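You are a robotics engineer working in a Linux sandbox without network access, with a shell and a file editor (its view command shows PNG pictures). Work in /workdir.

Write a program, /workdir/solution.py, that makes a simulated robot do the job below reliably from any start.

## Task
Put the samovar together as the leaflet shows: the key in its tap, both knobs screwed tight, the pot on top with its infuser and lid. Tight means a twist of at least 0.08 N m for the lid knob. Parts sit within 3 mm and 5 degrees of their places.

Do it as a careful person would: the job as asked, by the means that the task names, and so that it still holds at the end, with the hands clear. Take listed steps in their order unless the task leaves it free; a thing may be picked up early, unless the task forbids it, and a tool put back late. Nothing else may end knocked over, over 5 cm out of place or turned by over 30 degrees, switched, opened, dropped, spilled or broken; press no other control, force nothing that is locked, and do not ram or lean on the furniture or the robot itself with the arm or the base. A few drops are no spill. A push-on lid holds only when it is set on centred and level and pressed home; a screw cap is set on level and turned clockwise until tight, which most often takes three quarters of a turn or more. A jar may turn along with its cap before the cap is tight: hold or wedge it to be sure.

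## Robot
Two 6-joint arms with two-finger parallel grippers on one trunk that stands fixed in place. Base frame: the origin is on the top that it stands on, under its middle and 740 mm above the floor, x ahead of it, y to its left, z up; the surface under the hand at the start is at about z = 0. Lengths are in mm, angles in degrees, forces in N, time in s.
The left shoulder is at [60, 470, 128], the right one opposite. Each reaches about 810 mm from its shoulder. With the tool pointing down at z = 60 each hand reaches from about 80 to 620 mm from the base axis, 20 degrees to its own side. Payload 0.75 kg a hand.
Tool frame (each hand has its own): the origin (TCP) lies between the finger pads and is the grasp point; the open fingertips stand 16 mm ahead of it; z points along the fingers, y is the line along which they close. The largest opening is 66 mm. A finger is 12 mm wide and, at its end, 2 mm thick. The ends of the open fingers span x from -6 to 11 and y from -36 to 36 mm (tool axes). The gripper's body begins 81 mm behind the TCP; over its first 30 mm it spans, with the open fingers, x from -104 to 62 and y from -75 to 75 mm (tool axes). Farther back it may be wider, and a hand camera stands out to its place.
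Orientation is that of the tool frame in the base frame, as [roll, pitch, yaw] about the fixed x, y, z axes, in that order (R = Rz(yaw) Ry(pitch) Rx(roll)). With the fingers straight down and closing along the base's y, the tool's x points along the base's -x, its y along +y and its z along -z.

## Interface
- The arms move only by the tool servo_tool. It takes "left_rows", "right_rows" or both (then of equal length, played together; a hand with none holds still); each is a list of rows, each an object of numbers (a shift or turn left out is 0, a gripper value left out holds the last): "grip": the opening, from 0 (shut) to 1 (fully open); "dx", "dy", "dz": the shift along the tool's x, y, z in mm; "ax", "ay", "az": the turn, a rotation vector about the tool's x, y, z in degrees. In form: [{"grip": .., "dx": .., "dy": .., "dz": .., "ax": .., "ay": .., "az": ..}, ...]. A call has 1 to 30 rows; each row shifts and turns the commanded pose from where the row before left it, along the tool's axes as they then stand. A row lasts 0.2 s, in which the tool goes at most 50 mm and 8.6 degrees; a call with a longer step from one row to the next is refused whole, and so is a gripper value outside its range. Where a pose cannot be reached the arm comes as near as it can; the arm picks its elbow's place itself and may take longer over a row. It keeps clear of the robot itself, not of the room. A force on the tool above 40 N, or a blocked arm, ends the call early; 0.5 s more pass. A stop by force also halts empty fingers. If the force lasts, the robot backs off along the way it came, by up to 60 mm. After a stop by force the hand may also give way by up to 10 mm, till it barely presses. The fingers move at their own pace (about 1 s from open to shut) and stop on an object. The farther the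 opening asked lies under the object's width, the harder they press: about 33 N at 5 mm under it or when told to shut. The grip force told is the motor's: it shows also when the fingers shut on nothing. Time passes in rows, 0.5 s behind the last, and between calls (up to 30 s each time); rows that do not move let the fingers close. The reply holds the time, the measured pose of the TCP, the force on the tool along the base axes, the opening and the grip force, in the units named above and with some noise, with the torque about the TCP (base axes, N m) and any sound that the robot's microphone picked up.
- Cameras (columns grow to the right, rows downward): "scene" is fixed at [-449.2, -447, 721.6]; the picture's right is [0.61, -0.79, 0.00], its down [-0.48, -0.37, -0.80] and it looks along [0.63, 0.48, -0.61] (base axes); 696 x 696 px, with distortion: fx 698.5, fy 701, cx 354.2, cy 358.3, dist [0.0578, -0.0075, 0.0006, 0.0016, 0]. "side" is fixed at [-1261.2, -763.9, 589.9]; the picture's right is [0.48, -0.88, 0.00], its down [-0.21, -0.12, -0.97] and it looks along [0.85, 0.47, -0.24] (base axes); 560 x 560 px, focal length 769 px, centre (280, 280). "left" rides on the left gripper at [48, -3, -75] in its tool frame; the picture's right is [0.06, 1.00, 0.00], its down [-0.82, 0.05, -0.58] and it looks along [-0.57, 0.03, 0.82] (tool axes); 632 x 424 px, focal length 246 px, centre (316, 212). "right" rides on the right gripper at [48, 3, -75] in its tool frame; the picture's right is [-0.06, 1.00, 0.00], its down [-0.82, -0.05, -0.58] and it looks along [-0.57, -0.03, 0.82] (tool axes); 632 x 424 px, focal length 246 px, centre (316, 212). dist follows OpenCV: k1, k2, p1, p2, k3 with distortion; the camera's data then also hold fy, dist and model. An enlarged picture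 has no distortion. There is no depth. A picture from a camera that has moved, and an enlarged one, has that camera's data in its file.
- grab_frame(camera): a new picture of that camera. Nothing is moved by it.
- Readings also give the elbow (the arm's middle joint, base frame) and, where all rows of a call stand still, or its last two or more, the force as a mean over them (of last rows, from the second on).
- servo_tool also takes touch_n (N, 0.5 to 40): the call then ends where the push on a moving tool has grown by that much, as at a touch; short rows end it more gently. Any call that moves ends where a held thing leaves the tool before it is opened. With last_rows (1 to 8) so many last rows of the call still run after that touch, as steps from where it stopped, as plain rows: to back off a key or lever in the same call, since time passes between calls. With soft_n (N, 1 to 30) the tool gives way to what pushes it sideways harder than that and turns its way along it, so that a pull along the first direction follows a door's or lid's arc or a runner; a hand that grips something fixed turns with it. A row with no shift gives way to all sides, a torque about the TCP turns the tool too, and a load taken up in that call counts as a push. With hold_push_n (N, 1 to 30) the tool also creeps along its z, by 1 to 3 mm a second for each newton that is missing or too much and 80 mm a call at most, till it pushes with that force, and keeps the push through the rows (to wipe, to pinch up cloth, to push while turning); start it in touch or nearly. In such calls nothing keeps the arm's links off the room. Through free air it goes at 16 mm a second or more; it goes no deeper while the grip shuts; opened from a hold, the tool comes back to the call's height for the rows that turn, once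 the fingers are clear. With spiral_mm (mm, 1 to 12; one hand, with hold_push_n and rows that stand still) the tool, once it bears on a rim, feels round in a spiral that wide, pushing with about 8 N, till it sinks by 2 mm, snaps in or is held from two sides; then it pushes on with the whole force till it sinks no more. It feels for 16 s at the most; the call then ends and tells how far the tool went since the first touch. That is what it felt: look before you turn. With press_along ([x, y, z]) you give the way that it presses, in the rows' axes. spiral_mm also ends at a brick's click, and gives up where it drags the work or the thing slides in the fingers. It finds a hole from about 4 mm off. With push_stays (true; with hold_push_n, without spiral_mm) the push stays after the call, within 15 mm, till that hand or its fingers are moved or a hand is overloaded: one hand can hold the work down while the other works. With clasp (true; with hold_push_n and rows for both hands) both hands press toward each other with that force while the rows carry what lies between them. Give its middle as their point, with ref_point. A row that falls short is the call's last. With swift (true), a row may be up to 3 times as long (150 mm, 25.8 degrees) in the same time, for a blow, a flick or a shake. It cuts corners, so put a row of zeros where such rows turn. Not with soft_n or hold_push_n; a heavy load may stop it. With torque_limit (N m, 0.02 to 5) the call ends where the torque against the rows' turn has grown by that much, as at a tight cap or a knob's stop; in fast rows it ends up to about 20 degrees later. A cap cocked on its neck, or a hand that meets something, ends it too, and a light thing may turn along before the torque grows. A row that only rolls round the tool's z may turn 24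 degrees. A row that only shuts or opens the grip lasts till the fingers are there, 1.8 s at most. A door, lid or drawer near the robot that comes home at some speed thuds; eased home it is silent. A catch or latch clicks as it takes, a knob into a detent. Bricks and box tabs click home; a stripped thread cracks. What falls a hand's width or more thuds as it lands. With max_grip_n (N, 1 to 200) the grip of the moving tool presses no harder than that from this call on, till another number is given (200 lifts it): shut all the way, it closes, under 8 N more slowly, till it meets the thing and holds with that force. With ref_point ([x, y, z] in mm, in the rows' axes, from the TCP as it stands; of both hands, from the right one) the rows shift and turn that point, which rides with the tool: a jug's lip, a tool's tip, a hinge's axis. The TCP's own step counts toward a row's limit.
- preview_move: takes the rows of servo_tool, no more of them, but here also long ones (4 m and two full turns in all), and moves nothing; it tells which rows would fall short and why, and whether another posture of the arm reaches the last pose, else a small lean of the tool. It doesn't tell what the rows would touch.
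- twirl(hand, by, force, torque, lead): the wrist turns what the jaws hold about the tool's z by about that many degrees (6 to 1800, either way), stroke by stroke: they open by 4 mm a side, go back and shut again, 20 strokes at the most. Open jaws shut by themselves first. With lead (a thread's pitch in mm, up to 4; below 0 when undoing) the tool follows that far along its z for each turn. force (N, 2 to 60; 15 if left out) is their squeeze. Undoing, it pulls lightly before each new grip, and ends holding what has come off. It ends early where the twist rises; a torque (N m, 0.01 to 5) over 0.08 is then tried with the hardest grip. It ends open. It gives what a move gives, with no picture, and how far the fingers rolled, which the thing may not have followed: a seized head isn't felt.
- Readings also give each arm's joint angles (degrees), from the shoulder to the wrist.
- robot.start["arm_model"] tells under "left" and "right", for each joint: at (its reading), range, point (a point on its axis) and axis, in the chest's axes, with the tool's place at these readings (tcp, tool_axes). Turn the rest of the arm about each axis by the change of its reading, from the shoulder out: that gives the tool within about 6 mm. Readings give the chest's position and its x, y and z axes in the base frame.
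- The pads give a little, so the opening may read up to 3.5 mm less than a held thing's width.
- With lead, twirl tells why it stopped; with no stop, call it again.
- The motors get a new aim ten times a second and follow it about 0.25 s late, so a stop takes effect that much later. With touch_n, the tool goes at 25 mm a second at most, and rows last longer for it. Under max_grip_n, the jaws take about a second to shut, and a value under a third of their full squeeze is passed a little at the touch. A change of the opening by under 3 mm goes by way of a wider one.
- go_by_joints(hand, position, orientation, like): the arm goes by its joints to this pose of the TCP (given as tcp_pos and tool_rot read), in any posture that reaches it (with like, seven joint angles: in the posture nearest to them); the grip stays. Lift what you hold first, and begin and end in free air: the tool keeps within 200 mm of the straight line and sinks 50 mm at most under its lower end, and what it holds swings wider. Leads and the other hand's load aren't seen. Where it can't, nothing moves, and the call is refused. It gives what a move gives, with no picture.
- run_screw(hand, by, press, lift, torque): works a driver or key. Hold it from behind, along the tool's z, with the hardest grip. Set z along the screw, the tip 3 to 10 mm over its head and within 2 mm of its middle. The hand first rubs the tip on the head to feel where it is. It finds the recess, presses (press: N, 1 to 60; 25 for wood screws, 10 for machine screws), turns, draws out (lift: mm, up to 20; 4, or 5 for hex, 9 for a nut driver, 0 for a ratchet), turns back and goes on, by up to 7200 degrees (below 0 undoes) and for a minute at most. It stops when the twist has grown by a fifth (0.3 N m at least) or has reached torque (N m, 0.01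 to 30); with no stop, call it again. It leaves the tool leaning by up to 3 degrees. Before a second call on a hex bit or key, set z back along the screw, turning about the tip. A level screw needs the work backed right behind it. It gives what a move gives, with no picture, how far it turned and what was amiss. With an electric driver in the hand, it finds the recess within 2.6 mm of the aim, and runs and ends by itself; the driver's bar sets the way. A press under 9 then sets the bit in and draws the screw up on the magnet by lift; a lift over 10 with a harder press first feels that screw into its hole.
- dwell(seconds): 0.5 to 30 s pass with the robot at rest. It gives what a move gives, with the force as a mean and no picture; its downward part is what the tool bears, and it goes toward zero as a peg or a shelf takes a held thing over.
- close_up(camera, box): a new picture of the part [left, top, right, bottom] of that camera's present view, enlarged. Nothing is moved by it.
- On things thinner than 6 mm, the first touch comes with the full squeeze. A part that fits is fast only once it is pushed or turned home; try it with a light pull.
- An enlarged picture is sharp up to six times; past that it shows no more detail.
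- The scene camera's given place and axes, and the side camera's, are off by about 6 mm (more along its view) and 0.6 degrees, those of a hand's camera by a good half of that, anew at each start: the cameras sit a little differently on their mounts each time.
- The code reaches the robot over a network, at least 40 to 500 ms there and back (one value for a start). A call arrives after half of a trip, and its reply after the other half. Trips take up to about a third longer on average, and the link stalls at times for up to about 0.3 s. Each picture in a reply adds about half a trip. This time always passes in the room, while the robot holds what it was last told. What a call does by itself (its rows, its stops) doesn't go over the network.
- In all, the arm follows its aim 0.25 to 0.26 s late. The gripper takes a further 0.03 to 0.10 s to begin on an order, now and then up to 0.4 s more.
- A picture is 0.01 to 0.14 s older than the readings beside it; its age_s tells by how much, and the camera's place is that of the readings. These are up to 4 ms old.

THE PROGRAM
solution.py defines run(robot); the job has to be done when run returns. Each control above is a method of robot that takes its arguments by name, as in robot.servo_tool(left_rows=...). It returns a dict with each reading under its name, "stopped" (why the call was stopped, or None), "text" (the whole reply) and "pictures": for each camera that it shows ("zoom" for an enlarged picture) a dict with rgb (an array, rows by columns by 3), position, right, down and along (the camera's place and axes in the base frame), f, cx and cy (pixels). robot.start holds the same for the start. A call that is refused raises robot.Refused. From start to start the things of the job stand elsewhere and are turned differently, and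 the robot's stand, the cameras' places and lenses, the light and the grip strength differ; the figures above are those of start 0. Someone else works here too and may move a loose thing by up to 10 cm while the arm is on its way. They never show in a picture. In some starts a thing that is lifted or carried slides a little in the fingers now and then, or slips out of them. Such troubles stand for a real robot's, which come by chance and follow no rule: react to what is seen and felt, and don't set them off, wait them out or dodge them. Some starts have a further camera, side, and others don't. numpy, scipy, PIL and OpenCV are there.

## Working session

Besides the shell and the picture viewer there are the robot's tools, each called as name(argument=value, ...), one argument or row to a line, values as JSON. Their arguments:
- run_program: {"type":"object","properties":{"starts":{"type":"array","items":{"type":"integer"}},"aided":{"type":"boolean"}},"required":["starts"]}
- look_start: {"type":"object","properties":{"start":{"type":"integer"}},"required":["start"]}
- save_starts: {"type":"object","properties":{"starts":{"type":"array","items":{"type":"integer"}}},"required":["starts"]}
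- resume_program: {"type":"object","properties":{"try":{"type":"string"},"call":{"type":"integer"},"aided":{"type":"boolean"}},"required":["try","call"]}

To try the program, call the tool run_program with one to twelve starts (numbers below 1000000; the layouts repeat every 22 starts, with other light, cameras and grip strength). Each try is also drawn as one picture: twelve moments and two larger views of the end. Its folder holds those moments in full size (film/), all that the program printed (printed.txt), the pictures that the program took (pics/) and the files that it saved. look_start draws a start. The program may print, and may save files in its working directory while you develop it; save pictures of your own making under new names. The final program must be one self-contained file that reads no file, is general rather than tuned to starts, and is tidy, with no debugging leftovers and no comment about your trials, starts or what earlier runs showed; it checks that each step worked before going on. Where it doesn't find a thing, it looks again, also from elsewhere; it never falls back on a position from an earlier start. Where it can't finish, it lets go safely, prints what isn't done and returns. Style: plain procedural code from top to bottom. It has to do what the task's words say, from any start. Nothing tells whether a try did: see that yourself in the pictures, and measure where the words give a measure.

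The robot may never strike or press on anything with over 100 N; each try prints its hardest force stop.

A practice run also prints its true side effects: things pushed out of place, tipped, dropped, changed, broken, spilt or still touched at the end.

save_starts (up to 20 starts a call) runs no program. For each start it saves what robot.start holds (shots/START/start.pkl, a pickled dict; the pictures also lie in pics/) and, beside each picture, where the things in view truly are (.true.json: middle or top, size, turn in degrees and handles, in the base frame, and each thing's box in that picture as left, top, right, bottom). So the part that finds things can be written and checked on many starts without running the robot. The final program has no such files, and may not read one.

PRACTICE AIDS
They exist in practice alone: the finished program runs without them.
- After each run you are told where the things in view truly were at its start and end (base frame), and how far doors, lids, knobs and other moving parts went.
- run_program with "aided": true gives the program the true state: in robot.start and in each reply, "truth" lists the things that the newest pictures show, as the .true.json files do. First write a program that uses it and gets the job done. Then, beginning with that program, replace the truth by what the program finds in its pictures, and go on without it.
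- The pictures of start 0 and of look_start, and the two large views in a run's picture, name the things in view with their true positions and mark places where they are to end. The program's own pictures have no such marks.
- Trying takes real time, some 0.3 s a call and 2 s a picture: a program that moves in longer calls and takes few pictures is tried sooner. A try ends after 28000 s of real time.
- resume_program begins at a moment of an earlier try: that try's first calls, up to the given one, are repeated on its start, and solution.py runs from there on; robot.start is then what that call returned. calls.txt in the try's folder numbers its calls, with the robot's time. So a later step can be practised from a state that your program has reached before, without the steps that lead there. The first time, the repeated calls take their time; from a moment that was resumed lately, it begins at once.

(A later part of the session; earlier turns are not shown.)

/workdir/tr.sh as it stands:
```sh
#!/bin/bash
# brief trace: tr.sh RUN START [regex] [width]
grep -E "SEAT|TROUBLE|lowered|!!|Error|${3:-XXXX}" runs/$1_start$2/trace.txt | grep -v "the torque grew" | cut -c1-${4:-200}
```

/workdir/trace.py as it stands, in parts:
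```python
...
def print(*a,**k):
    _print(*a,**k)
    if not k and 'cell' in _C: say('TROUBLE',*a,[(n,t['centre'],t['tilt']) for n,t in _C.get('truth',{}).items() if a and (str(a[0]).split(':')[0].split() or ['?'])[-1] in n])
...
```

run_program(
  starts=[13,21,16,22,24,27,28,29,30,31,33,36],
  aided=true,
)

```text
start 13: the program ran to its end; ended at 963 s after 623 calls; force stops 0; side effects: none; picture: runs/027_start13/film.png
truly, at the start (base frame, mm): brass samovar middle [201.0, 33.0, 92.0], turned -87.0 degrees; tap key middle [25.0, 234.0, 38.0], turned -87.0 degrees; samovar lid middle [172.0, 296.0, 26.0], turned -87.0 degrees; samovar crown middle [109.0, -324.0, 24.0], turned -73.0 degrees; flowered samovar pot middle [255.0, -245.0, 44.0], turned -73.0 degrees; tea infuser middle [135.0, -219.0, 26.0], turned -73.0 degrees; china pot lid middle [203.0, -330.0, 21.0], turned -73.0 degrees; lid knob middle [34.0, 350.0, 18.0], turned -87.0 degrees; lid knob middle [37.0, 295.0, 18.0], turned -87.0 degrees; samovar leaflet middle [474.0, 308.0, 133.0], turned -90.0 degrees; green tray middle [122.0, 294.0, 15.0], turned -87.0 degrees; green tray middle [176.0, -267.0, 7.0], turned -73.0 degrees
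truly, at the end (base frame, mm): brass samovar middle [201.0, 33.0, 92.0], turned -86.0 degrees; tap key middle [122.0, 28.0, 110.0], turned 93.0 degrees; samovar lid middle [238.0, 34.0, 198.0], turned -85.0 degrees; samovar crown middle [238.0, 33.0, 217.0], turned 52.0 degrees; flowered samovar pot middle [237.0, 31.0, 260.0], turned -87.0 degrees; tea infuser middle [237.0, 33.0, 280.0], turned -169.0 degrees; china pot lid middle [237.0, 33.0, 312.0], turned 40.0 degrees; lid knob middle [242.0, -22.0, 200.0], turned 97.0 degrees; lid knob middle [233.0, 90.0, 200.0], turned -58.0 degrees; green tray middle [176.0, -267.0, 7.0], turned -73.0 degrees; green tray middle [122.0, 295.0, 15.0], turned -88.0 degrees; samovar leaflet middle [474.0, 308.0, 133.0], turned -90.0 degrees
The samovar is put together.

start 21: the program ran to its end; ended at 1085 s after 636 calls; force stops 0; side effects: none; picture: runs/027_start21/film.png
truly, at the start (base frame, mm): brass samovar middle [200.0, 8.0, 92.0], turned -90.0 degrees; tap key middle [60.0, 229.0, 38.0], turned -91.0 degrees; samovar lid middle [211.0, 281.0, 26.0], turned -91.0 degrees; samovar crown middle [80.0, -305.0, 24.0], turned -83.0 degrees; flowered samovar pot middle [237.0, -253.0, 44.0], turned -83.0 degrees; tea infuser middle [124.0, -207.0, 26.0], turned -83.0 degrees; china pot lid middle [171.0, -328.0, 21.0], turned -83.0 degrees; lid knob middle [77.0, 344.0, 18.0], turned -91.0 degrees; lid knob middle [76.0, 289.0, 18.0], turned -91.0 degrees; green tray middle [156.0, -261.0, 7.0], turned -83.0 degrees; green tray middle [161.0, 282.0, 15.0], turned -91.0 degrees; samovar leaflet middle [515.0, 332.0, 133.0], turned -96.0 degrees
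truly, at the end (base frame, mm): brass samovar middle [201.0, 8.0, 92.0], turned -88.0 degrees; tap key middle [122.0, 6.0, 110.0], turned 91.0 degrees; samovar lid middle [238.0, 9.0, 198.0], turned -91.0 degrees; samovar crown middle [238.0, 9.0, 217.0], turned 16.0 degrees; flowered samovar pot middle [238.0, 8.0, 260.0], turned -91.0 degrees; tea infuser middle [237.0, 10.0, 280.0], turned 147.0 degrees; china pot lid middle [237.0, 9.0, 312.0], turned -162.0 degrees; lid knob middle [237.0, -47.0, 200.0], turned 79.0 degrees; lid knob middle [239.0, 65.0, 200.0], turned -72.0 degrees; green tray middle [161.0, 283.0, 15.0], turned -91.0 degrees; green tray middle [156.0, -261.0, 7.0], turned -83.0 degrees; samovar leaflet middle [515.0, 332.0, 133.0], turned -96.0 degrees
infuser: it is no longer where it was
The samovar is put together.

start 16: the program ran to its end; ended at 560 s after 321 calls; force stops 0; side effects: urn knob0 is still touched; picture: runs/027_start16/film.png
truly, at the start (base frame, mm): brass samovar middle [202.0, 37.0, 92.0], turned -91.0 degrees; tap key middle [59.0, 234.0, 38.0], turned -89.0 degrees; samovar lid middle [208.0, 293.0, 26.0], turned -89.0 degrees; samovar crown middle [93.0, -321.0, 24.0], turned -76.0 degrees; flowered samovar pot middle [242.0, -248.0, 44.0], turned -76.0 degrees; tea infuser middle [124.0, -217.0, 26.0], turned -76.0 degrees; china pot lid middle [187.0, -331.0, 21.0], turned -76.0 degrees; lid knob middle [71.0, 350.0, 18.0], turned -89.0 degrees; lid knob middle [73.0, 295.0, 18.0], turned -89.0 degrees; samovar leaflet middle [505.0, 251.0, 133.0], turned -82.0 degrees; green tray middle [158.0, 292.0, 15.0], turned -89.0 degrees; green tray middle [162.0, -267.0, 7.0], turned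 -76.0 degrees
truly, at the end (base frame, mm): brass samovar middle [202.0, 37.0, 92.0], turned -91.0 degrees; tap key middle [123.0, 38.0, 110.0], turned -91.0 degrees; samovar lid middle [238.0, 37.0, 198.0], turned -91.0 degrees; samovar crown middle [93.0, -321.0, 24.0], turned -76.0 degrees; flowered samovar pot middle [242.0, -248.0, 44.0], turned -76.0 degrees; tea infuser middle [124.0, -217.0, 26.0], turned -76.0 degrees; china pot lid middle [187.0, -331.0, 21.0], turned -76.0 degrees; lid knob middle [75.0, 296.0, 53.0], turned -97.0 degrees; lid knob middle [239.0, 93.0, 200.0], turned -68.0 degrees; green tray middle [158.0, 292.0, 15.0], turned -89.0 degrees; green tray middle [162.0, -267.0, 7.0], turned -76.0 degrees; samovar leaflet middle [505.0, 251.0, 133.0], turned -82.0 degrees
right knob: it is no longer where it was
right knob: it is no longer where it was
right knob: it is no longer where it was
^^^^^^^^^^^^^^^^^^^^^^^^^^^^^^^^^^^^^^^^^^^^^^^^^^^^^^^^^^^^^^^
  File "solution.py", line 1834, in g
    r=f(*a,**k)
  File "solution.py", line 1441, in lower
    pushes.append(cell['reply'][hand + '_mean force'][2])
                  ~~~~~~~~~~~~~^^^^^^^^^^^^^^^^^^^^^^
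KeyError: 'left_mean force'

start 22: the program ran to its end; ended at 1151 s after 760 calls; force stops 0; side effects: none; picture: runs/027_start22/film.png
truly, at the start (base frame, mm): brass samovar middle [208.0, 15.0, 92.0], turned -90.0 degrees; tap key middle [74.0, 215.0, 38.0], turned -86.0 degrees; samovar lid middle [220.0, 279.0, 26.0], turned -86.0 degrees; samovar crown middle [93.0, -288.0, 24.0], turned -86.0 degrees; flowered samovar pot middle [253.0, -243.0, 44.0], turned -86.0 degrees; tea infuser middle [142.0, -191.0, 26.0], turned -86.0 degrees; china pot lid middle [183.0, -315.0, 21.0], turned -86.0 degrees; lid knob middle [81.0, 330.0, 18.0], turned -86.0 degrees; lid knob middle [85.0, 275.0, 18.0], turned -86.0 degrees; samovar leaflet middle [488.0, 320.0, 133.0], turned -104.0 degrees; green tray middle [171.0, -247.0, 7.0], turned -86.0 degrees; green tray middle [170.0, 276.0, 15.0], turned -86.0 degrees
truly, at the end (base frame, mm): brass samovar middle [210.0, 16.0, 92.0], turned -89.0 degrees; tap key middle [130.0, 14.0, 110.0], turned 91.0 degrees; samovar lid middle [248.0, 17.0, 198.0], turned -90.0 degrees; samovar crown middle [248.0, 17.0, 217.0], turned 28.0 degrees; flowered samovar pot middle [249.0, 16.0, 260.0], turned -89.0 degrees; tea infuser middle [250.0, 17.0, 280.0], turned 174.0 degrees; china pot lid middle [251.0, 17.0, 312.0], turned -155.0 degrees; lid knob middle [248.0, -39.0, 200.0], turned 75.0 degrees; lid knob middle [248.0, 73.0, 200.0], turned -86.0 degrees; green tray middle [170.0, 276.0, 15.0], turned -86.0 degrees; green tray middle [171.0, -247.0, 7.0], turned -86.0 degrees; samovar leaflet middle [488.0, 320.0, 133.0], turned -104.0 degrees
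The samovar is put together.

start 24: the program ran to its end; ended at 1087 s after 687 calls; force stops 0; side effects: none; picture: runs/027_start24/film.png
truly, at the start (base frame, mm): brass samovar middle [200.0, 29.0, 92.0], turned -91.0 degrees; tap key middle [26.0, 221.0, 38.0], turned -87.0 degrees; samovar lid middle [173.0, 284.0, 26.0], turned -87.0 degrees; samovar crown middle [70.0, -275.0, 24.0], turned -85.0 degrees; flowered samovar pot middle [228.0, -229.0, 44.0], turned -85.0 degrees; tea infuser middle [117.0, -178.0, 26.0], turned -85.0 degrees; china pot lid middle [160.0, -301.0, 21.0], turned -85.0 degrees; lid knob middle [35.0, 337.0, 18.0], turned -87.0 degrees; lid knob middle [38.0, 282.0, 18.0], turned -87.0 degrees; samovar leaflet middle [495.0, 285.0, 133.0], turned -88.0 degrees; green tray middle [147.0, -234.0, 7.0], turned -85.0 degrees; green tray middle [123.0, 281.0, 15.0], turned -87.0 degrees
truly, at the end (base frame, mm): brass samovar middle [201.0, 29.0, 92.0], turned -92.0 degrees; tap key middle [121.0, 32.0, 110.0], turned 88.0 degrees; samovar lid middle [238.0, 28.0, 198.0], turned -92.0 degrees; samovar crown middle [239.0, 28.0, 217.0], turned 24.0 degrees; flowered samovar pot middle [239.0, 29.0, 260.0], turned -91.0 degrees; tea infuser middle [240.0, 29.0, 280.0], turned 2.0 degrees; china pot lid middle [240.0, 29.0, 312.0], turned -167.0 degrees; lid knob middle [236.0, -28.0, 200.0], turned 85.0 degrees; lid knob middle [241.0, 84.0, 200.0], turned -120.0 degrees; green tray middle [147.0, -234.0, 7.0], turned -85.0 degrees; green tray middle [123.0, 281.0, 15.0], turned -87.0 degrees; samovar leaflet middle [495.0, 285.0, 133.0], turned -88.0 degrees
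left knob: it is no longer where it was
The samovar is put together.

start 27: the program ran to its end; ended at 1139 s after 652 calls; force stops 0; side effects: none; picture: runs/027_start27/film.png
truly, at the start (base frame, mm): brass samovar middle [202.0, 2.0, 92.0], turned -88.0 degrees; tap key middle [34.0, 212.0, 38.0], turned -92.0 degrees; samovar lid middle [186.0, 262.0, 26.0], turned -92.0 degrees; samovar crown middle [75.0, -297.0, 24.0], turned -90.0 degrees; flowered samovar pot middle [237.0, -264.0, 44.0], turned -90.0 degrees; tea infuser middle [131.0, -204.0, 26.0], turned -90.0 degrees; china pot lid middle [163.0, -331.0, 21.0], turned -90.0 degrees; lid knob middle [52.0, 327.0, 18.0], turned -92.0 degrees; lid knob middle [51.0, 272.0, 18.0], turned -92.0 degrees; samovar leaflet middle [491.0, 345.0, 133.0], turned -94.0 degrees; green tray middle [155.0, -262.0, 7.0], turned -90.0 degrees; green tray middle [136.0, 264.0, 15.0], turned -92.0 degrees
truly, at the end (base frame, mm): brass samovar middle [203.0, 3.0, 92.0], turned -87.0 degrees; tap key middle [124.0, -2.0, 110.0], turned 93.0 degrees; samovar lid middle [240.0, 6.0, 198.0], turned -90.0 degrees; samovar crown middle [241.0, 6.0, 217.0], turned -18.0 degrees; flowered samovar pot middle [242.0, 7.0, 260.0], turned -86.0 degrees; tea infuser middle [242.0, 7.0, 280.0], turned 16.0 degrees; china pot lid middle [243.0, 7.0, 312.0], turned 43.0 degrees; lid knob middle [239.0, -50.0, 200.0], turned 97.0 degrees; lid knob middle [240.0, 62.0, 200.0], turned -72.0 degrees; green tray middle [155.0, -263.0, 7.0], turned -90.0 degrees; green tray middle [135.0, 265.0, 15.0], turned -92.0 degrees; samovar leaflet middle [491.0, 345.0, 133.0], turned -94.0 degrees
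The samovar is put together.

start 28: the program ran to its end; ended at 1108 s after 640 calls; force stops 0; side effects: none; picture: runs/027_start28/film.png
truly, at the start (base frame, mm): brass samovar middle [228.0, -4.0, 92.0], turned -86.0 degrees; tap key middle [58.0, 245.0, 38.0], turned -93.0 degrees; samovar lid middle [210.0, 293.0, 26.0], turned -93.0 degrees; samovar crown middle [84.0, -299.0, 24.0], turned -89.0 degrees; flowered samovar pot middle [245.0, -262.0, 44.0], turned -89.0 degrees; tea infuser middle [137.0, -205.0, 26.0], turned -89.0 degrees; china pot lid middle [172.0, -330.0, 21.0], turned -89.0 degrees; lid knob middle [78.0, 359.0, 18.0], turned -93.0 degrees; lid knob middle [76.0, 304.0, 18.0], turned -93.0 degrees; samovar leaflet middle [504.0, 339.0, 133.0], turned -89.0 degrees; green tray middle [160.0, 295.0, 15.0], turned -93.0 degrees; green tray middle [163.0, -262.0, 7.0], turned -89.0 degrees
truly, at the end (base frame, mm): brass samovar middle [229.0, -3.0, 92.0], turned -84.0 degrees; tap key middle [150.0, -12.0, 110.0], turned -84.0 degrees; samovar lid middle [266.0, 1.0, 198.0], turned -87.0 degrees; samovar crown middle [265.0, 1.0, 217.0], turned 100.0 degrees; flowered samovar pot middle [266.0, -1.0, 260.0], turned -85.0 degrees; tea infuser middle [266.0, 0.0, 280.0], turned 8.0 degrees; china pot lid middle [266.0, 1.0, 312.0], turned -174.0 degrees; lid knob middle [268.0, -55.0, 200.0], turned 86.0 degrees; lid knob middle [263.0, 57.0, 200.0], turned -69.0 degrees; green tray middle [161.0, 296.0, 15.0], turned -93.0 degrees; green tray middle [163.0, -262.0, 7.0], turned -89.0 degrees; samovar leaflet middle [504.0, 339.0, 133.0], turned -89.0 degrees
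The samovar is put together.

start 29: the program ran to its end; ended at 1110 s after 648 calls; force stops 0; side effects: none; picture: runs/027_start29/film.png
truly, at the start (base frame, mm): brass samovar middle [210.0, 9.0, 92.0], turned -90.0 degrees; tap key middle [34.0, 204.0, 38.0], turned -81.0 degrees; samovar lid middle [174.0, 281.0, 26.0], turned -81.0 degrees; samovar crown middle [78.0, -270.0, 24.0], turned -94.0 degrees; flowered samovar pot middle [242.0, -248.0, 44.0], turned -94.0 degrees; tea infuser middle [139.0, -181.0, 26.0], turned -94.0 degrees; china pot lid middle [164.0, -309.0, 21.0], turned -94.0 degrees; lid knob middle [32.0, 320.0, 18.0], turned -81.0 degrees; lid knob middle [40.0, 266.0, 18.0], turned -81.0 degrees; green tray middle [160.0, -241.0, 7.0], turned -94.0 degrees; green tray middle [125.0, 274.0, 15.0], turned -81.0 degrees; samovar leaflet middle [504.0, 319.0, 133.0], turned -78.0 degrees
truly, at the end (base frame, mm): brass samovar middle [212.0, 8.0, 92.0], turned -92.0 degrees; tap key middle [133.0, 12.0, 110.0], turned 87.0 degrees; samovar lid middle [247.0, 6.0, 198.0], turned -93.0 degrees; samovar crown middle [247.0, 7.0, 217.0], turned -43.0 degrees; flowered samovar pot middle [245.0, 7.0, 260.0], turned -91.0 degrees; tea infuser middle [245.0, 9.0, 280.0], turned 162.0 degrees; china pot lid middle [245.0, 10.0, 312.0], turned 5.0 degrees; lid knob middle [250.0, 62.0, 200.0], turned 101.0 degrees; lid knob middle [245.0, -50.0, 200.0], turned 39.0 degrees; green tray middle [125.0, 274.0, 15.0], turned -82.0 degrees; green tray middle [160.0, -241.0, 7.0], turned -94.0 degrees; samovar leaflet middle [504.0, 319.0, 133.0], turned -78.0 degrees
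The samovar is put together.

start 30: the program ran to its end; ended at 1001 s after 644 calls; force stops 0; side effects: none; picture: runs/027_start30/film.png
truly, at the start (base frame, mm): brass samovar middle [201.0, 11.0, 92.0], turned -93.0 degrees; tap key middle [54.0, 208.0, 38.0], turned -93.0 degrees; samovar lid middle [206.0, 255.0, 26.0], turned -93.0 degrees; samovar crown middle [70.0, -274.0, 24.0], turned -96.0 degrees; flowered samovar pot middle [234.0, -258.0, 44.0], turned -96.0 degrees; tea infuser middle [134.0, -188.0, 26.0], turned -96.0 degrees; china pot lid middle [154.0, -316.0, 21.0], turned -96.0 degrees; lid knob middle [75.0, 322.0, 18.0], turned -93.0 degrees; lid knob middle [72.0, 267.0, 18.0], turned -93.0 degrees; green tray middle [156.0, 257.0, 15.0], turned -93.0 degrees; green tray middle [153.0, -248.0, 7.0], turned -96.0 degrees; samovar leaflet middle [520.0, 302.0, 133.0], turned -72.0 degrees
truly, at the end (base frame, mm): brass samovar middle [202.0, 10.0, 92.0], turned -92.0 degrees; tap key middle [122.0, 13.0, 110.0], turned -91.0 degrees; samovar lid middle [239.0, 7.0, 198.0], turned -92.0 degrees; samovar crown middle [240.0, 7.0, 217.0], turned -36.0 degrees; flowered samovar pot middle [239.0, 6.0, 260.0], turned -92.0 degrees; tea infuser middle [240.0, 7.0, 280.0], turned 5.0 degrees; china pot lid middle [240.0, 6.0, 312.0], turned 173.0 degrees; lid knob middle [237.0, -49.0, 200.0], turned 85.0 degrees; lid knob middle [241.0, 63.0, 200.0], turned -91.0 degrees; green tray middle [156.0, 257.0, 15.0], turned -93.0 degrees; green tray middle [153.0, -248.0, 7.0], turned -96.0 degrees; samovar leaflet middle [520.0, 302.0, 133.0], turned -72.0 degrees
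The samovar is put together.

start 31: the program ran to its end; ended at 1437 s after 744 calls; force stops 0; side effects: none; picture: runs/027_start31/film.png
truly, at the start (base frame, mm): brass samovar middle [216.0, -11.0, 92.0], turned -91.0 degrees; tap key middle [53.0, 210.0, 38.0], turned -81.0 degrees; samovar lid middle [193.0, 287.0, 26.0], turned -81.0 degrees; samovar crown middle [78.0, -308.0, 24.0], turned -83.0 degrees; flowered samovar pot middle [235.0, -255.0, 44.0], turned -83.0 degrees; tea infuser middle [122.0, -209.0, 26.0], turned -83.0 degrees; china pot lid middle [169.0, -330.0, 21.0], turned -83.0 degrees; lid knob middle [50.0, 326.0, 18.0], turned -81.0 degrees; lid knob middle [58.0, 272.0, 18.0], turned -81.0 degrees; samovar leaflet middle [481.0, 324.0, 133.0], turned -95.0 degrees; green tray middle [153.0, -263.0, 7.0], turned -83.0 degrees; green tray middle [143.0, 280.0, 15.0], turned -81.0 degrees
truly, at the end (base frame, mm): brass samovar middle [218.0, -12.0, 92.0], turned -93.0 degrees; tap key middle [139.0, -7.0, 110.0], turned 86.0 degrees; samovar lid middle [254.0, -13.0, 198.0], turned -95.0 degrees; samovar crown middle [254.0, -13.0, 217.0], turned 25.0 degrees; flowered samovar pot middle [254.0, -12.0, 260.0], turned -92.0 degrees; tea infuser middle [253.0, -11.0, 280.0], turned 9.0 degrees; china pot lid middle [253.0, -11.0, 312.0], turned 24.0 degrees; lid knob middle [249.0, -69.0, 200.0], turned 107.0 degrees; lid knob middle [258.0, 43.0, 200.0], turned -59.0 degrees; green tray middle [143.0, 280.0, 15.0], turned -81.0 degrees; green tray middle [153.0, -263.0, 7.0], turned -83.0 degrees; samovar leaflet middle [481.0, 324.0, 133.0], turned -95.0 degrees
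pot: stopped in row 11 (right hand): the held thing left the tool; the commanded pose is now the measured one
pot: things beside it have been moved
The samovar is put together.

start 33: the program ran to its end; ended at 1286 s after 659 calls; force stops 0; side effects: none; picture: runs/027_start33/film.png
truly, at the start (base frame, mm): brass samovar middle [198.0, 29.0, 92.0], turned -92.0 degrees; tap key middle [73.0, 219.0, 38.0], turned -83.0 degrees; samovar lid middle [216.0, 291.0, 26.0], turned -83.0 degrees; samovar crown middle [77.0, -289.0, 24.0], turned -91.0 degrees; flowered samovar pot middle [239.0, -259.0, 44.0], turned -91.0 degrees; tea infuser middle [133.0, -197.0, 26.0], turned -91.0 degrees; china pot lid middle [164.0, -324.0, 21.0], turned -91.0 degrees; lid knob middle [75.0, 335.0, 18.0], turned -83.0 degrees; lid knob middle [81.0, 280.0, 18.0], turned -83.0 degrees; samovar leaflet middle [495.0, 242.0, 133.0], turned -99.0 degrees; green tray middle [157.0, -256.0, 7.0], turned -91.0 degrees; green tray middle [166.0, 285.0, 15.0], turned -83.0 degrees
truly, at the end (base frame, mm): brass samovar middle [198.0, 29.0, 92.0], turned -92.0 degrees; tap key middle [118.0, 31.0, 110.0], turned 90.0 degrees; samovar lid middle [234.0, 26.0, 198.0], turned -92.0 degrees; samovar crown middle [233.0, 25.0, 217.0], turned 114.0 degrees; flowered samovar pot middle [233.0, 24.0, 260.0], turned -91.0 degrees; tea infuser middle [233.0, 26.0, 280.0], turned 158.0 degrees; china pot lid middle [233.0, 25.0, 312.0], turned -173.0 degrees; lid knob middle [232.0, -30.0, 200.0], turned 78.0 degrees; lid knob middle [236.0, 82.0, 200.0], turned -79.0 degrees; green tray middle [157.0, -256.0, 7.0], turned -91.0 degrees; green tray middle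 [166.0, 286.0, 15.0], turned -84.0 degrees; samovar leaflet middle [495.0, 242.0, 133.0], turned -99.0 degrees
pot: stopped in row 10 (right hand): the held thing left the tool; the commanded pose is now the measured one
The samovar is put together.

start 36: the program ran to its end; ended at 1210 s after 774 calls; force stops 0; side effects: none; picture: runs/027_start36/film.png
truly, at the start (base frame, mm): brass samovar middle [197.0, -5.0, 92.0], turned -88.0 degrees; tap key middle [60.0, 212.0, 38.0], turned -93.0 degrees; samovar lid middle [213.0, 259.0, 26.0], turned -93.0 degrees; samovar crown middle [105.0, -303.0, 24.0], turned -86.0 degrees; flowered samovar pot middle [264.0, -258.0, 44.0], turned -86.0 degrees; tea infuser middle [153.0, -206.0, 26.0], turned -86.0 degrees; china pot lid middle [195.0, -330.0, 21.0], turned -86.0 degrees; lid knob middle [81.0, 326.0, 18.0], turned -93.0 degrees; lid knob middle [78.0, 271.0, 18.0], turned -93.0 degrees; samovar leaflet middle [513.0, 306.0, 133.0], turned -81.0 degrees; green tray middle [182.0, -262.0, 7.0], turned -86.0 degrees; green tray middle [163.0, 262.0, 15.0], turned -93.0 degrees
truly, at the end (base frame, mm): brass samovar middle [197.0, -5.0, 92.0], turned -89.0 degrees; tap key middle [118.0, -7.0, 110.0], turned -89.0 degrees; samovar lid middle [234.0, -3.0, 198.0], turned -89.0 degrees; samovar crown middle [234.0, -2.0, 217.0], turned -4.0 degrees; flowered samovar pot middle [234.0, -1.0, 260.0], turned -88.0 degrees; tea infuser middle [235.0, 0.0, 280.0], turned 176.0 degrees; china pot lid middle [235.0, 0.0, 312.0], turned -163.0 degrees; lid knob middle [233.0, 53.0, 200.0], turned 76.0 degrees; lid knob middle [234.0, -59.0, 200.0], turned 167.0 degrees; green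 tray middle [182.0, -262.0, 7.0], turned -86.0 degrees; green tray middle [163.0, 262.0, 15.0], turned -93.0 degrees; samovar leaflet middle [513.0, 306.0, 133.0], turned -81.0 degrees
The samovar is put together.
```

```bash
cd /workdir; ls runs/027_start16; ./tr.sh 027 16 "plan |REST|confirm .* True" 230 | tail -22; echo; for s in 21 24; do grep -B7 "no longer" runs/027_start$s/trace.txt | cut -c1-170; echo; done
```

```text
calls.txt
drive.pkl
film
film.png
log.pkl
pics
printed.txt
solution.py
trace.txt
[271] TROUBLE right knob: it is no longer where it was [('lid knob7', [66.0, 300.0, 18.0], 0), ('lid knob8', [239.0, 93.0, 200.0], 0)]
[274] confirm left right knob True [ 65.  303.    4.2] 0 (array([ 65.8, 302.2,  33.4]), np.float64(-64.7), 'lean', 171.5, [([66.0, 300.0, 18.0], 0), ([239.0, 93.0, 200.0], 0)])
[274] plan left right knob tilt 135 tool 37 joints [-88.   20.6 119.8  -1.7  75.8   3.7]
[277] TROUBLE right knob: it is no longer where it was [('lid knob7', [66.0, 300.0, 18.0], 0), ('lid knob8', [239.0, 93.0, 200.0], 0)]
[280] confirm left right knob True [ 65.  301.   29.9] 180 (array([ 65.9, 303.1,  33.3]), np.float64(7.7), 'lean', 173.1, [([66.0, 300.0, 18.0], 0), ([239.0, 93.0, 200.0], 0)])
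[280] plan left right knob tilt 135 tool 38 joints [-96.4  21.3 119.9   5.5  76.4   4.8]
[287] TROUBLE right knob: it is no longer where it was [('lid knob7', [66.0, 300.0, 18.0], 0), ('lid knob8', [239.0, 93.0, 200.0], 0)]
[292] confirm left right knob True [ 65.  303.   29.9] 180 (array([ 66.5, 305.4,  33.2]), np.float64(8.6), 'lean', 173.6, [([66.0, 300.0, 18.0], 0), ([239.0, 93.0, 200.0], 0)])
[292] plan left right knob tilt 140 tool 37 joints [-59.7  14.1 129.3 -24.5  68.4 -11.4]
[309] REST left right knob [ 59.3 297.6  13.7] lean 85 joints [-133.5   22.9  134.7   38.9   74.8 -162.3]
[313] !! servo_tool None ["left hand out of reach, approached as far as the arm can: row 1 (row 1: the arm would meet the robot's body; short by 5.0 mm and 1.0 degrees)"]
[314] !! servo_tool None ["left hand out of reach, approached as far as the arm can: row 1 (row 1: the arm would meet the robot's body; short by 5.0 mm and 1.0 degrees)"]
[315] !! servo_tool None ["left hand out of reach, approached as far as the arm can: row 1 (row 1: the arm would meet the robot's body; short by 4.0 mm and 0.0 degrees)"]
[316] !! servo_tool None ["left hand out of reach, approached as far as the arm can: row 1 (row 1: the arm would meet the robot's body; short by 4.0 mm and 1.0 degrees)"]
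[317] !! servo_tool None ["left hand out of reach, approached as far as the arm can: row 1 (row 1: the arm would meet the robot's body; short by 5.0 mm and 1.0 degrees)"]
[318] !! servo_tool None ["left hand out of reach, approached as far as the arm can: row 1 (row 1: the arm would meet the robot's body; short by 5.0 mm and 1.0 degrees)"]
[319] !! servo_tool None ["left hand out of reach, approached as far as the arm can: row 1 (row 1: the arm would meet the robot's body; short by 3.0 mm and 1.0 degrees)"]
[320] !! servo_tool None ["left hand out of reach, approached as far as the arm can: row 1 (row 1: the arm would meet the robot's body; short by 4.0 mm and 1.0 degrees)"]
[321] !! servo_tool None ["left hand out of reach, approached as far as the arm can: row 1 (row 1: the arm would meet the robot's body; short by 4.0 mm and 0.0 degrees)"]
KeyError: 'left_mean force'
[321] TROUBLE ^^^^^^^^^^^^^^^^^^^^^^^^^^^^^^^^^^^^^^^^^^^^^^^^^^^^^^^^^^^^^^^
KeyError: 'left_mean force'

[523] SEAT pot [-0.8  0.  -0.2 -0.1] lean 0.4 lidyaw -1.0 TRUTH samov:201,8,0/-88/0 key:122,6,80/91/0 lid:238,9,176/-91/0 crown:238,9,197/16/0 pot:237,8,220/-90/0 knob7:2
[524] travel left [210. 300. 260.] miss [-2.9  0.8  1.1 -0.3  0.7  0.2]
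[524] plan right infuser tilt 35 tool 35 joints [  56.5   18.5  113.6   26.9   72.7 -138. ]
[525] travel right [ 157.3 -203.8   99. ] miss [ 1.   1.1  6.1 -0.6 -1.   1. ]
[526] gap right 66.3 65.9 0.1
[527]   see right infuser #208 share 0.17 sig 1.7 d [-0.6  2.5  0.7] [-0.   0.3 -0.1] 
[527]   see right infuser #209 share 0.19 sig 3.1 d [-2.5  8.8  6.2] [ 3.  -1.3 -0.2] 
[527] TROUBLE infuser: it is no longer where it was [('tea infuser', [71.0, -232.0, 26.0], 0)]

[161] travel left [ 40.1 285.4  91.1] miss [-1.3 -4.3 -1.7  0.8 -0.3  0. ]
[162] gap left 31 30.7 0.1
[163]   see left left knob #93 share 0.75 sig 0.6 d [ 0.1  0.8 -1.1] [ 0.4 -0.   0. ] 
[164]   see left right knob #94 share 0.83 sig 1.7 d [-2.  -0.1 -1.2] [-0.6  0.5  0.3] 
[165] settle 1 miss [ 0.  -0.7  6.4  0.4  0.3 -0.4]
[167]   see left left knob #95 share 0.06 sig 2.7 d [ 0.4  0.1 -0.7] [1.9 1.1 0.1] 
[167]   see left left knob #96 share 0.07 sig 0.8 d [ 1.5 -1.  -0.9] [-0.8 -1.3 -0.1] 
[167] TROUBLE left knob: it is no longer where it was [('lid knob7', [35.0, 337.0, 18.0], 0), ('lid knob8', [68.0, 212.0, 18.0], 0)]
```

```bash
cd /workdir && cat > stack.py <<'EOF'
import sys,glob,re,numpy as np
for f in sorted(sum((glob.glob(f'/workdir/runs/{r}_start*/trace.txt') for r in sys.argv[1:]),[])):
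    L=[l for l in open(f) if 'SEAT pot lid' in l]
    if not L: continue
    items=re.findall(r'(\w+):(-?\d+),(-?\d+),(-?\d+)/(-?\d+)/(\d+)',L[-1].split('TRUTH')[1])
    b=[i for i in items if i[0]=='samov'][0]; yaw=np.radians(int(b[4])); ey=np.array([-np.sin(yaw),np.cos(yaw)]); ex=np.array([np.cos(yaw),np.sin(yaw)])
    ax=np.array(b[1:3],float)+36.3*ey; out=[]
    for i in items:
        if i[0] in('samov','key') or 'knob' in i[0]: continue
        d=np.array(i[1:3],float)-ax-(ex if i[0]=='pot' else 0); out.append(f"{i[0]}{i[3]} {d[0]:4.1f},{d[1]:4.1f} t{i[5]}"+(f" y{int(i[4])-int(b[4]):2d}" if i[3] in('176','177') or i[0]=='pot' else ''))
    print(f.split('/')[-2].ljust(12),' | '.join(out))
EOF
python stack.py 026 027
```

```text
026_start1   lid176  1.7,-0.6 t0 y 1 | crown197  1.7,-0.6 t0 | pot220  1.7, 0.4 t0 y 0 | infus258  0.7, 0.4 t0 | lid296  0.7, 1.4 t0
026_start10  lid176  0.7,-0.9 t0 y-1 | crown197  0.7,-0.9 t0 | pot220 -0.3,-0.9 t0 y-2 | infus258 -0.3,-0.9 t0 | lid296 -0.3,-1.9 t0
026_start12  lid176  0.7,-0.9 t0 y 0 | crown197 -0.3,-0.9 t0 | pot220  0.7,-0.9 t0 y 0 | infus258  0.7,-0.9 t0 | lid296  0.7,-0.9 t0
026_start17  lid176  1.7, 0.6 t0 y 1 | crown197  2.7,-0.4 t0 | pot220  3.7,-1.4 t0 y-4 | infus258  3.7,-1.4 t0 | lid296  3.7,-2.4 t0
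026_start18  lid176 -0.2,-0.2 t0 y-1 | crown197 -0.2,-0.2 t0 | pot220 -0.2, 0.8 t0 y-1 | infus258 -0.2, 0.8 t0 | lid296 -0.2, 1.8 t0
026_start20  lid176 -0.2, 0.5 t0 y-1 | crown197  0.8, 0.5 t0 | pot220  2.7, 0.5 t0 y-1 | infus258  2.8, 1.5 t0 | lid296  3.8, 1.5 t0
026_start3   lid176 -0.1, 2.2 t0 y 0 | crown197  0.9, 2.2 t0 | pot220  0.8, 1.2 t0 y 0 | infus258  1.9, 2.2 t0 | lid296  1.9, 2.2 t0
026_start4   lid176 -1.3,-0.6 t0 y-2 | crown197 -0.3,-0.6 t0 | pot220  0.7, 0.4 t0 y 1 | infus258  0.7, 1.4 t0 | lid296  0.7, 0.4 t0
026_start6   lid176 -0.3,-1.3 t0 y-2 | crown197  0.7,-0.3 t0 | pot220  0.7,-0.3 t0 y-1 | infus258  1.7,-0.3 t0 | lid296  1.7,-0.3 t0
027_start13  lid176  0.8,-1.5 t0 y 1 | crown197  0.8,-2.5 t0 | pot220 -0.3,-3.5 t0 y-1 | infus258 -0.2,-2.5 t0 | lid296 -0.2,-2.5 t0
027_start21  lid176  0.7,-0.3 t0 y-3 | crown197  0.7,-0.3 t0 | pot220  0.7,-0.3 t0 y-3 | infus258 -0.3, 0.7 t0 | lid296 -0.3,-0.3 t0
027_start22  lid176  1.7, 0.4 t0 y-1 | crown197  1.7, 0.4 t0 | pot220  2.7, 0.4 t0 y 0 | infus258  3.7, 0.4 t0 | lid296  4.7, 0.4 t0
027_start24  lid176  0.7, 0.3 t0 y 0 | crown197  1.7, 0.3 t0 | pot220  1.8, 2.3 t0 y 1 | infus258  2.7, 1.3 t0 | lid296  2.7, 1.3 t0
027_start27  lid176  0.7, 1.1 t0 y-3 | crown197  1.7, 1.1 t0 | pot220  2.7, 3.1 t0 y 1 | infus258  2.7, 2.1 t0 | lid296  3.7, 2.1 t0
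027_start28  lid176  0.9, 0.2 t0 y-3 | crown197 -0.1, 0.2 t0 | pot220  0.8,-0.8 t0 y-1 | infus258  0.9,-0.8 t0 | lid296  0.9, 0.2 t0
027_start29  lid176 -1.3,-0.7 t0 y-1 | crown197 -1.3, 0.3 t0 | pot220 -3.2, 1.3 t0 y 1 | infus258 -3.3, 2.3 t0 | lid296 -3.3, 3.3 t0
027_start30  lid176  0.7,-1.7 t0 y 0 | crown197  1.7,-1.7 t0 | pot220  0.8,-1.7 t0 y 0 | infus258  1.7,-1.7 t0 | lid296  1.7,-2.7 t0
027_start31  lid176 -0.3, 0.9 t0 y-2 | crown197 -0.3, 0.9 t0 | pot220 -0.2, 2.9 t0 y 1 | infus258 -1.3, 2.9 t0 | lid296 -1.3, 2.9 t0
027_start33  lid176 -0.3,-1.7 t0 y 0 | crown197 -1.3,-2.7 t0 | pot220 -1.2,-2.7 t0 y 1 | infus258 -1.3,-1.7 t0 | lid296 -1.3,-2.7 t0
027_start36  lid176  0.7, 1.4 t0 y 0 | crown197  0.7, 2.4 t0 | pot220  0.7, 4.4 t0 y 1 | infus258  1.7, 4.4 t0 | lid296  1.7, 4.4 t0
```

View /workdir/start0/pics/000_scene.png

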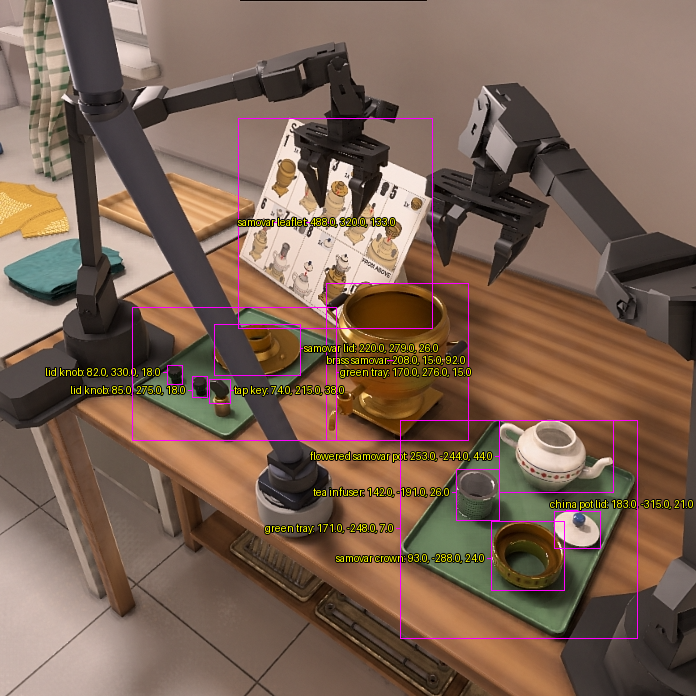

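View /workdir/runs/027_start22/film.png

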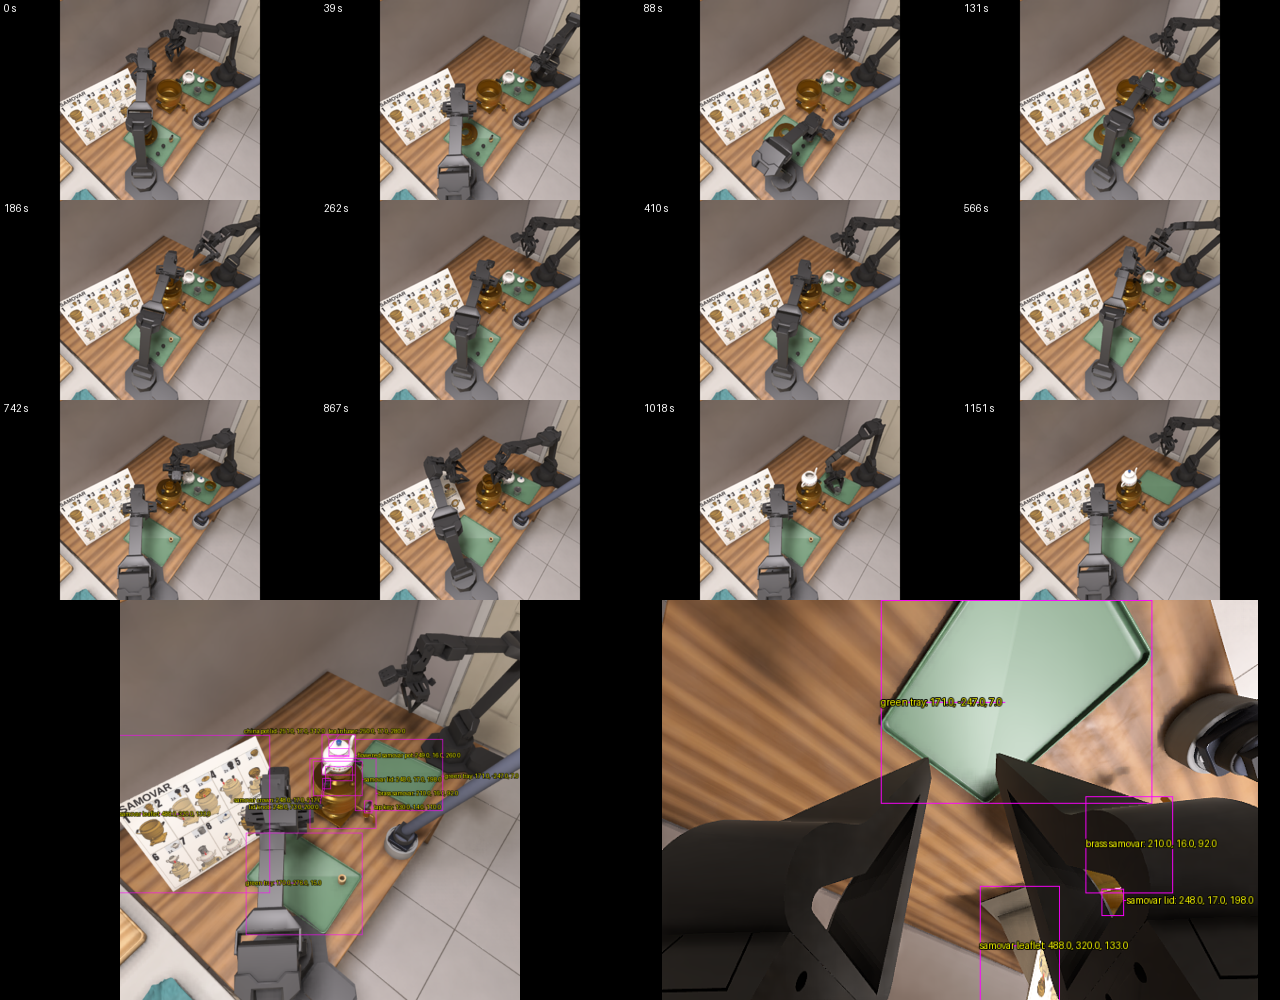

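```bash
cd /workdir && for s in 13 21 22 24 27 28 29 30 31 33 36; do echo "== $s"; grep -E "\] LID|SEAT (pot|crown|infuser)" runs/027_start$s/trace.txt | sed -E 's/ TRUTH.*//; s/\[[0-9]+\] //; s/lean.*//; s/\.0,/,/g; s/, (92|198|260)\.0\]//g' | tr '\n' '|' | tr -s ' ' | cut -c1-620; echo; done
```

```text
== 13
LID lid [-0.9 -0.6 1.3 0.2 0.2 0. ] [([201, 33, -86.0), ([238, 37, -87.0), ([255, -245, 44.0], -73.0)]|LID lid [ 1.3 0.1 0.9 0.4 -0. 1.3] [([201, 33, -86.0), ([238, 34, -86.0), ([255, -245, 44.0], -73.0)]|SEAT crown [ 0.7 0.1 -0.1 1.3] |SEAT pot [ 0.7 -0.1 1.4 0.1] |SEAT infuser [-0.9 0.1 0.5 0.2] |SEAT pot lid [ 1. -0.2 0.1 0.2] |

== 21
LID lid [-1.1 -0.5 0.9 -0.1 0. 2. ] [([201, 8, -88.0), ([237, 10, -87.0), ([237, -253, 44.0], -83.0)]|LID lid [-1.9 0.1 0.2 -0.1 -0.1 -0.6] [([201, 8, -88.0), ([238, 8, -91.0), ([237, -253, 44.0], -83.0)]|SEAT crown [-0.8 0.2 0. -1.1] |SEAT pot [-0.8 0. -0.2 -0.1] |SEAT infuser [ 0.6 -0.4 0.1 -0.2] |SEAT pot lid [ 0.3 0.1 0.3 -0.3] |

== 22
LID lid [-0.8 -0.5 0.4 -0.1 0.1 2.9] [([210, 16, -89.0), ([245, 17, -86.0), ([253, -243, 44.0], -86.0)]|LID lid [ 0.2 -0.7 0.4 -0.1 0.2 -0.7] [([210, 16, -89.0), ([245, 16, -90.0), ([253, -243, 44.0], -86.0)]|LID lid [ 0.8 -0. -0.4 0.1 -0.5 -4.7] [([210, 16, -89.0), ([246, 17, -93.0), ([253, -243, 44.0], -86.0)]|LID lid [ 0.1 0.3 0.2 -0.1 0.2 -1.7] [([210, 16, -89.0), ([247, 16, -90.0), ([253, -243, 44.0], -86.0)]|SEAT crown [ 0. 0.7 0. -1.6] |SEAT pot [-0.2 1.2 -0.3 0.1] |SEAT infuser [-0.2 0.8 0.2 0.1] |SEAT pot lid [0.6 1.3 0.2 0. ] |

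== 24
LID lid [-0.1 -0.9 0.4 -0.1 0.1 0.7] [([200, 29, -91.0), ([235, 29, -90.0), ([228, -229, 44.0], -85.0)]|LID lid [ 0.6 0.4 -0.8 0. -0.8 -1.4] [([201, 29, -92.0), ([238, 28, -92.0), ([228, -229, 44.0], -85.0)]|SEAT crown [ 0.1 0.7 0.1 -1.4] |SEAT pot [-1. 1.3 0.8 0.3] |SEAT infuser [-0.2 0.3 0.5 0.4] |SEAT pot lid [0.7 0.7 0.4 0.3] |

== 27
LID lid [-2.2 -0.7 1.1 0.1 0.3 1.3] [([203, 2, -87.0), ([239, 6, -86.0), ([237, -264, 44.0], -90.0)]|LID lid [-2.2 0.5 1.2 0.2 0. -2.4] [([203, 3, -87.0), ([239, 6, -91.0), ([237, -264, 44.0], -90.0)]|SEAT crown [-0.7 0.9 0.3 -2.7] |SEAT pot [-1.8 2. -0.5 -0.2] |SEAT infuser [0.7 0.5 0.2 0.1] |SEAT pot lid [0. 1.2 0.4 0.3] |

== 28
LID lid [-1.1 -0.7 0.8 0.1 0.2 0.7] [([229, -3, -84.0), ([266, 1, -84.0), ([245, -262, 44.0], -89.0)]|LID lid [-0.5 0.3 0.6 -0.2 -0.3 -2.4] [([229, -3, -84.0), ([265, 0, -87.0), ([245, -262, 44.0], -89.0)]|SEAT crown [-0.3 -0.1 0.1 -2.2] |SEAT pot [-0.2 0.5 1.2 -0.1] |SEAT infuser [ 1. -0.2 0.1 -0. ] |SEAT pot lid [-0.3 0.1 0. -0.1] |

== 29
LID lid [-1.9 -0.1 0.6 0.1 0.2 -0.1] [([210, 9, -90.0), ([246, 11, -90.0), ([242, -248, 44.0], -94.0)]|LID lid [-0.4 -1. 0.2 0.3 -0.2 0.3] [([212, 8, -92.0), ([248, 6, -93.0), ([242, -248, 44.0], -94.0)]|SEAT crown [ 0.2 -0.4 0.3 -0.3] |SEAT pot [-0. -1.1 0.9 0.4] |SEAT infuser [ 0.7 -0.3 0.1 0.3] |SEAT pot lid [-0.2 -0.1 0. 0.3] |

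== 30
LID lid [-1.1 -0.9 0.7 0.3 0.1 -0. ] [([201, 11, -92.0), ([237, 11, -93.0), ([234, -258, 44.0], -96.0)]|LID lid [-0.7 0.1 0.4 0.4 0.3 1. ] [([202, 10, -92.0), ([238, 7, -92.0), ([234, -258, 44.0], -96.0)]|SEAT crown [-0.4 1. 0.1 0.1] |SEAT pot [ 0.7 1.2 0.6 -0. ] |SEAT infuser [ 0. -0.4 0.3 0.1] |SEAT pot lid [1.1 0.7 0.4 0. ] |

== 31
LID lid [-1.9 -0.8 1.4 0.2 0.4 0.7] [([216, -11, -91.0), ([252, -10, -91.0), ([235, -255, 44.0], -83.0)]|LID lid [ 1.2 -0.7 -0. 0.4 -0.5 -1.3] [([218, -12, -93.0), ([254, -15, -94.0), ([235, -255, 44.0], -83.0)]|SEAT crown [-0. -0. 0.1 -2.4] |SEAT pot [-0.8 0.1 0.1 -0.1] |SEAT infuser [-0.3 -0.1 0.7 -0.1] |SEAT pot lid [ 0.1 -1.5 -0.4 -0.2] |

== 33
LID lid [-0.9 -0.7 0.8 0.2 0.1 0.3] [([198, 29, -92.0), ([234, 29, -91.0), ([239, -259, 44.0], -91.0)]|LID lid [ 1.7 -0.4 -0. 0.2 -0.3 -0. ] [([198, 29, -92.0), ([234, 26, -92.0), ([239, -259, 44.0], -91.0)]|SEAT crown [-0. -0.2 0.2 -0.2] |SEAT pot [ 0.8 0. 1.4 -0.1] |SEAT infuser [-1. -0.2 0.5 0.2] |SEAT pot lid [2. 0.2 0.1 0.2] |

== 36
LID lid [-0.7 0.3 -0.6 -0.5 -0.2 7.5] [([197, -5, -88.0), ([233, -3, -80.0), ([264, -258, 44.0], -86.0)]|LID lid [ 0.6 0.9 -0.3 0.1 -0.4 0.2] [([197, -5, -88.0), ([235, -4, -88.0), ([264, -258, 44.0], -86.0)]|LID lid [ 0.4 0.2 -0.1 -0.1 -0.3 -5.7] [([197, -5, -89.0), ([234, -5, -95.0), ([264, -258, 44.0], -86.0)]|LID lid [ 0.1 -0.5 0.2 -0. -0.3 -0.2] [([197, -5, -89.0), ([233, -4, -89.0), ([264, -258, 44.0], -86.0)]|SEAT crown [-0.6 0.4 0. -1.3] |SEAT pot [-1.5 0.2 -0.1 -0. ] |SEAT infuser [0.4 0.2 0.3 0.1] |SEAT pot lid [-0.4 0.4 0.2 0.1] |
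```

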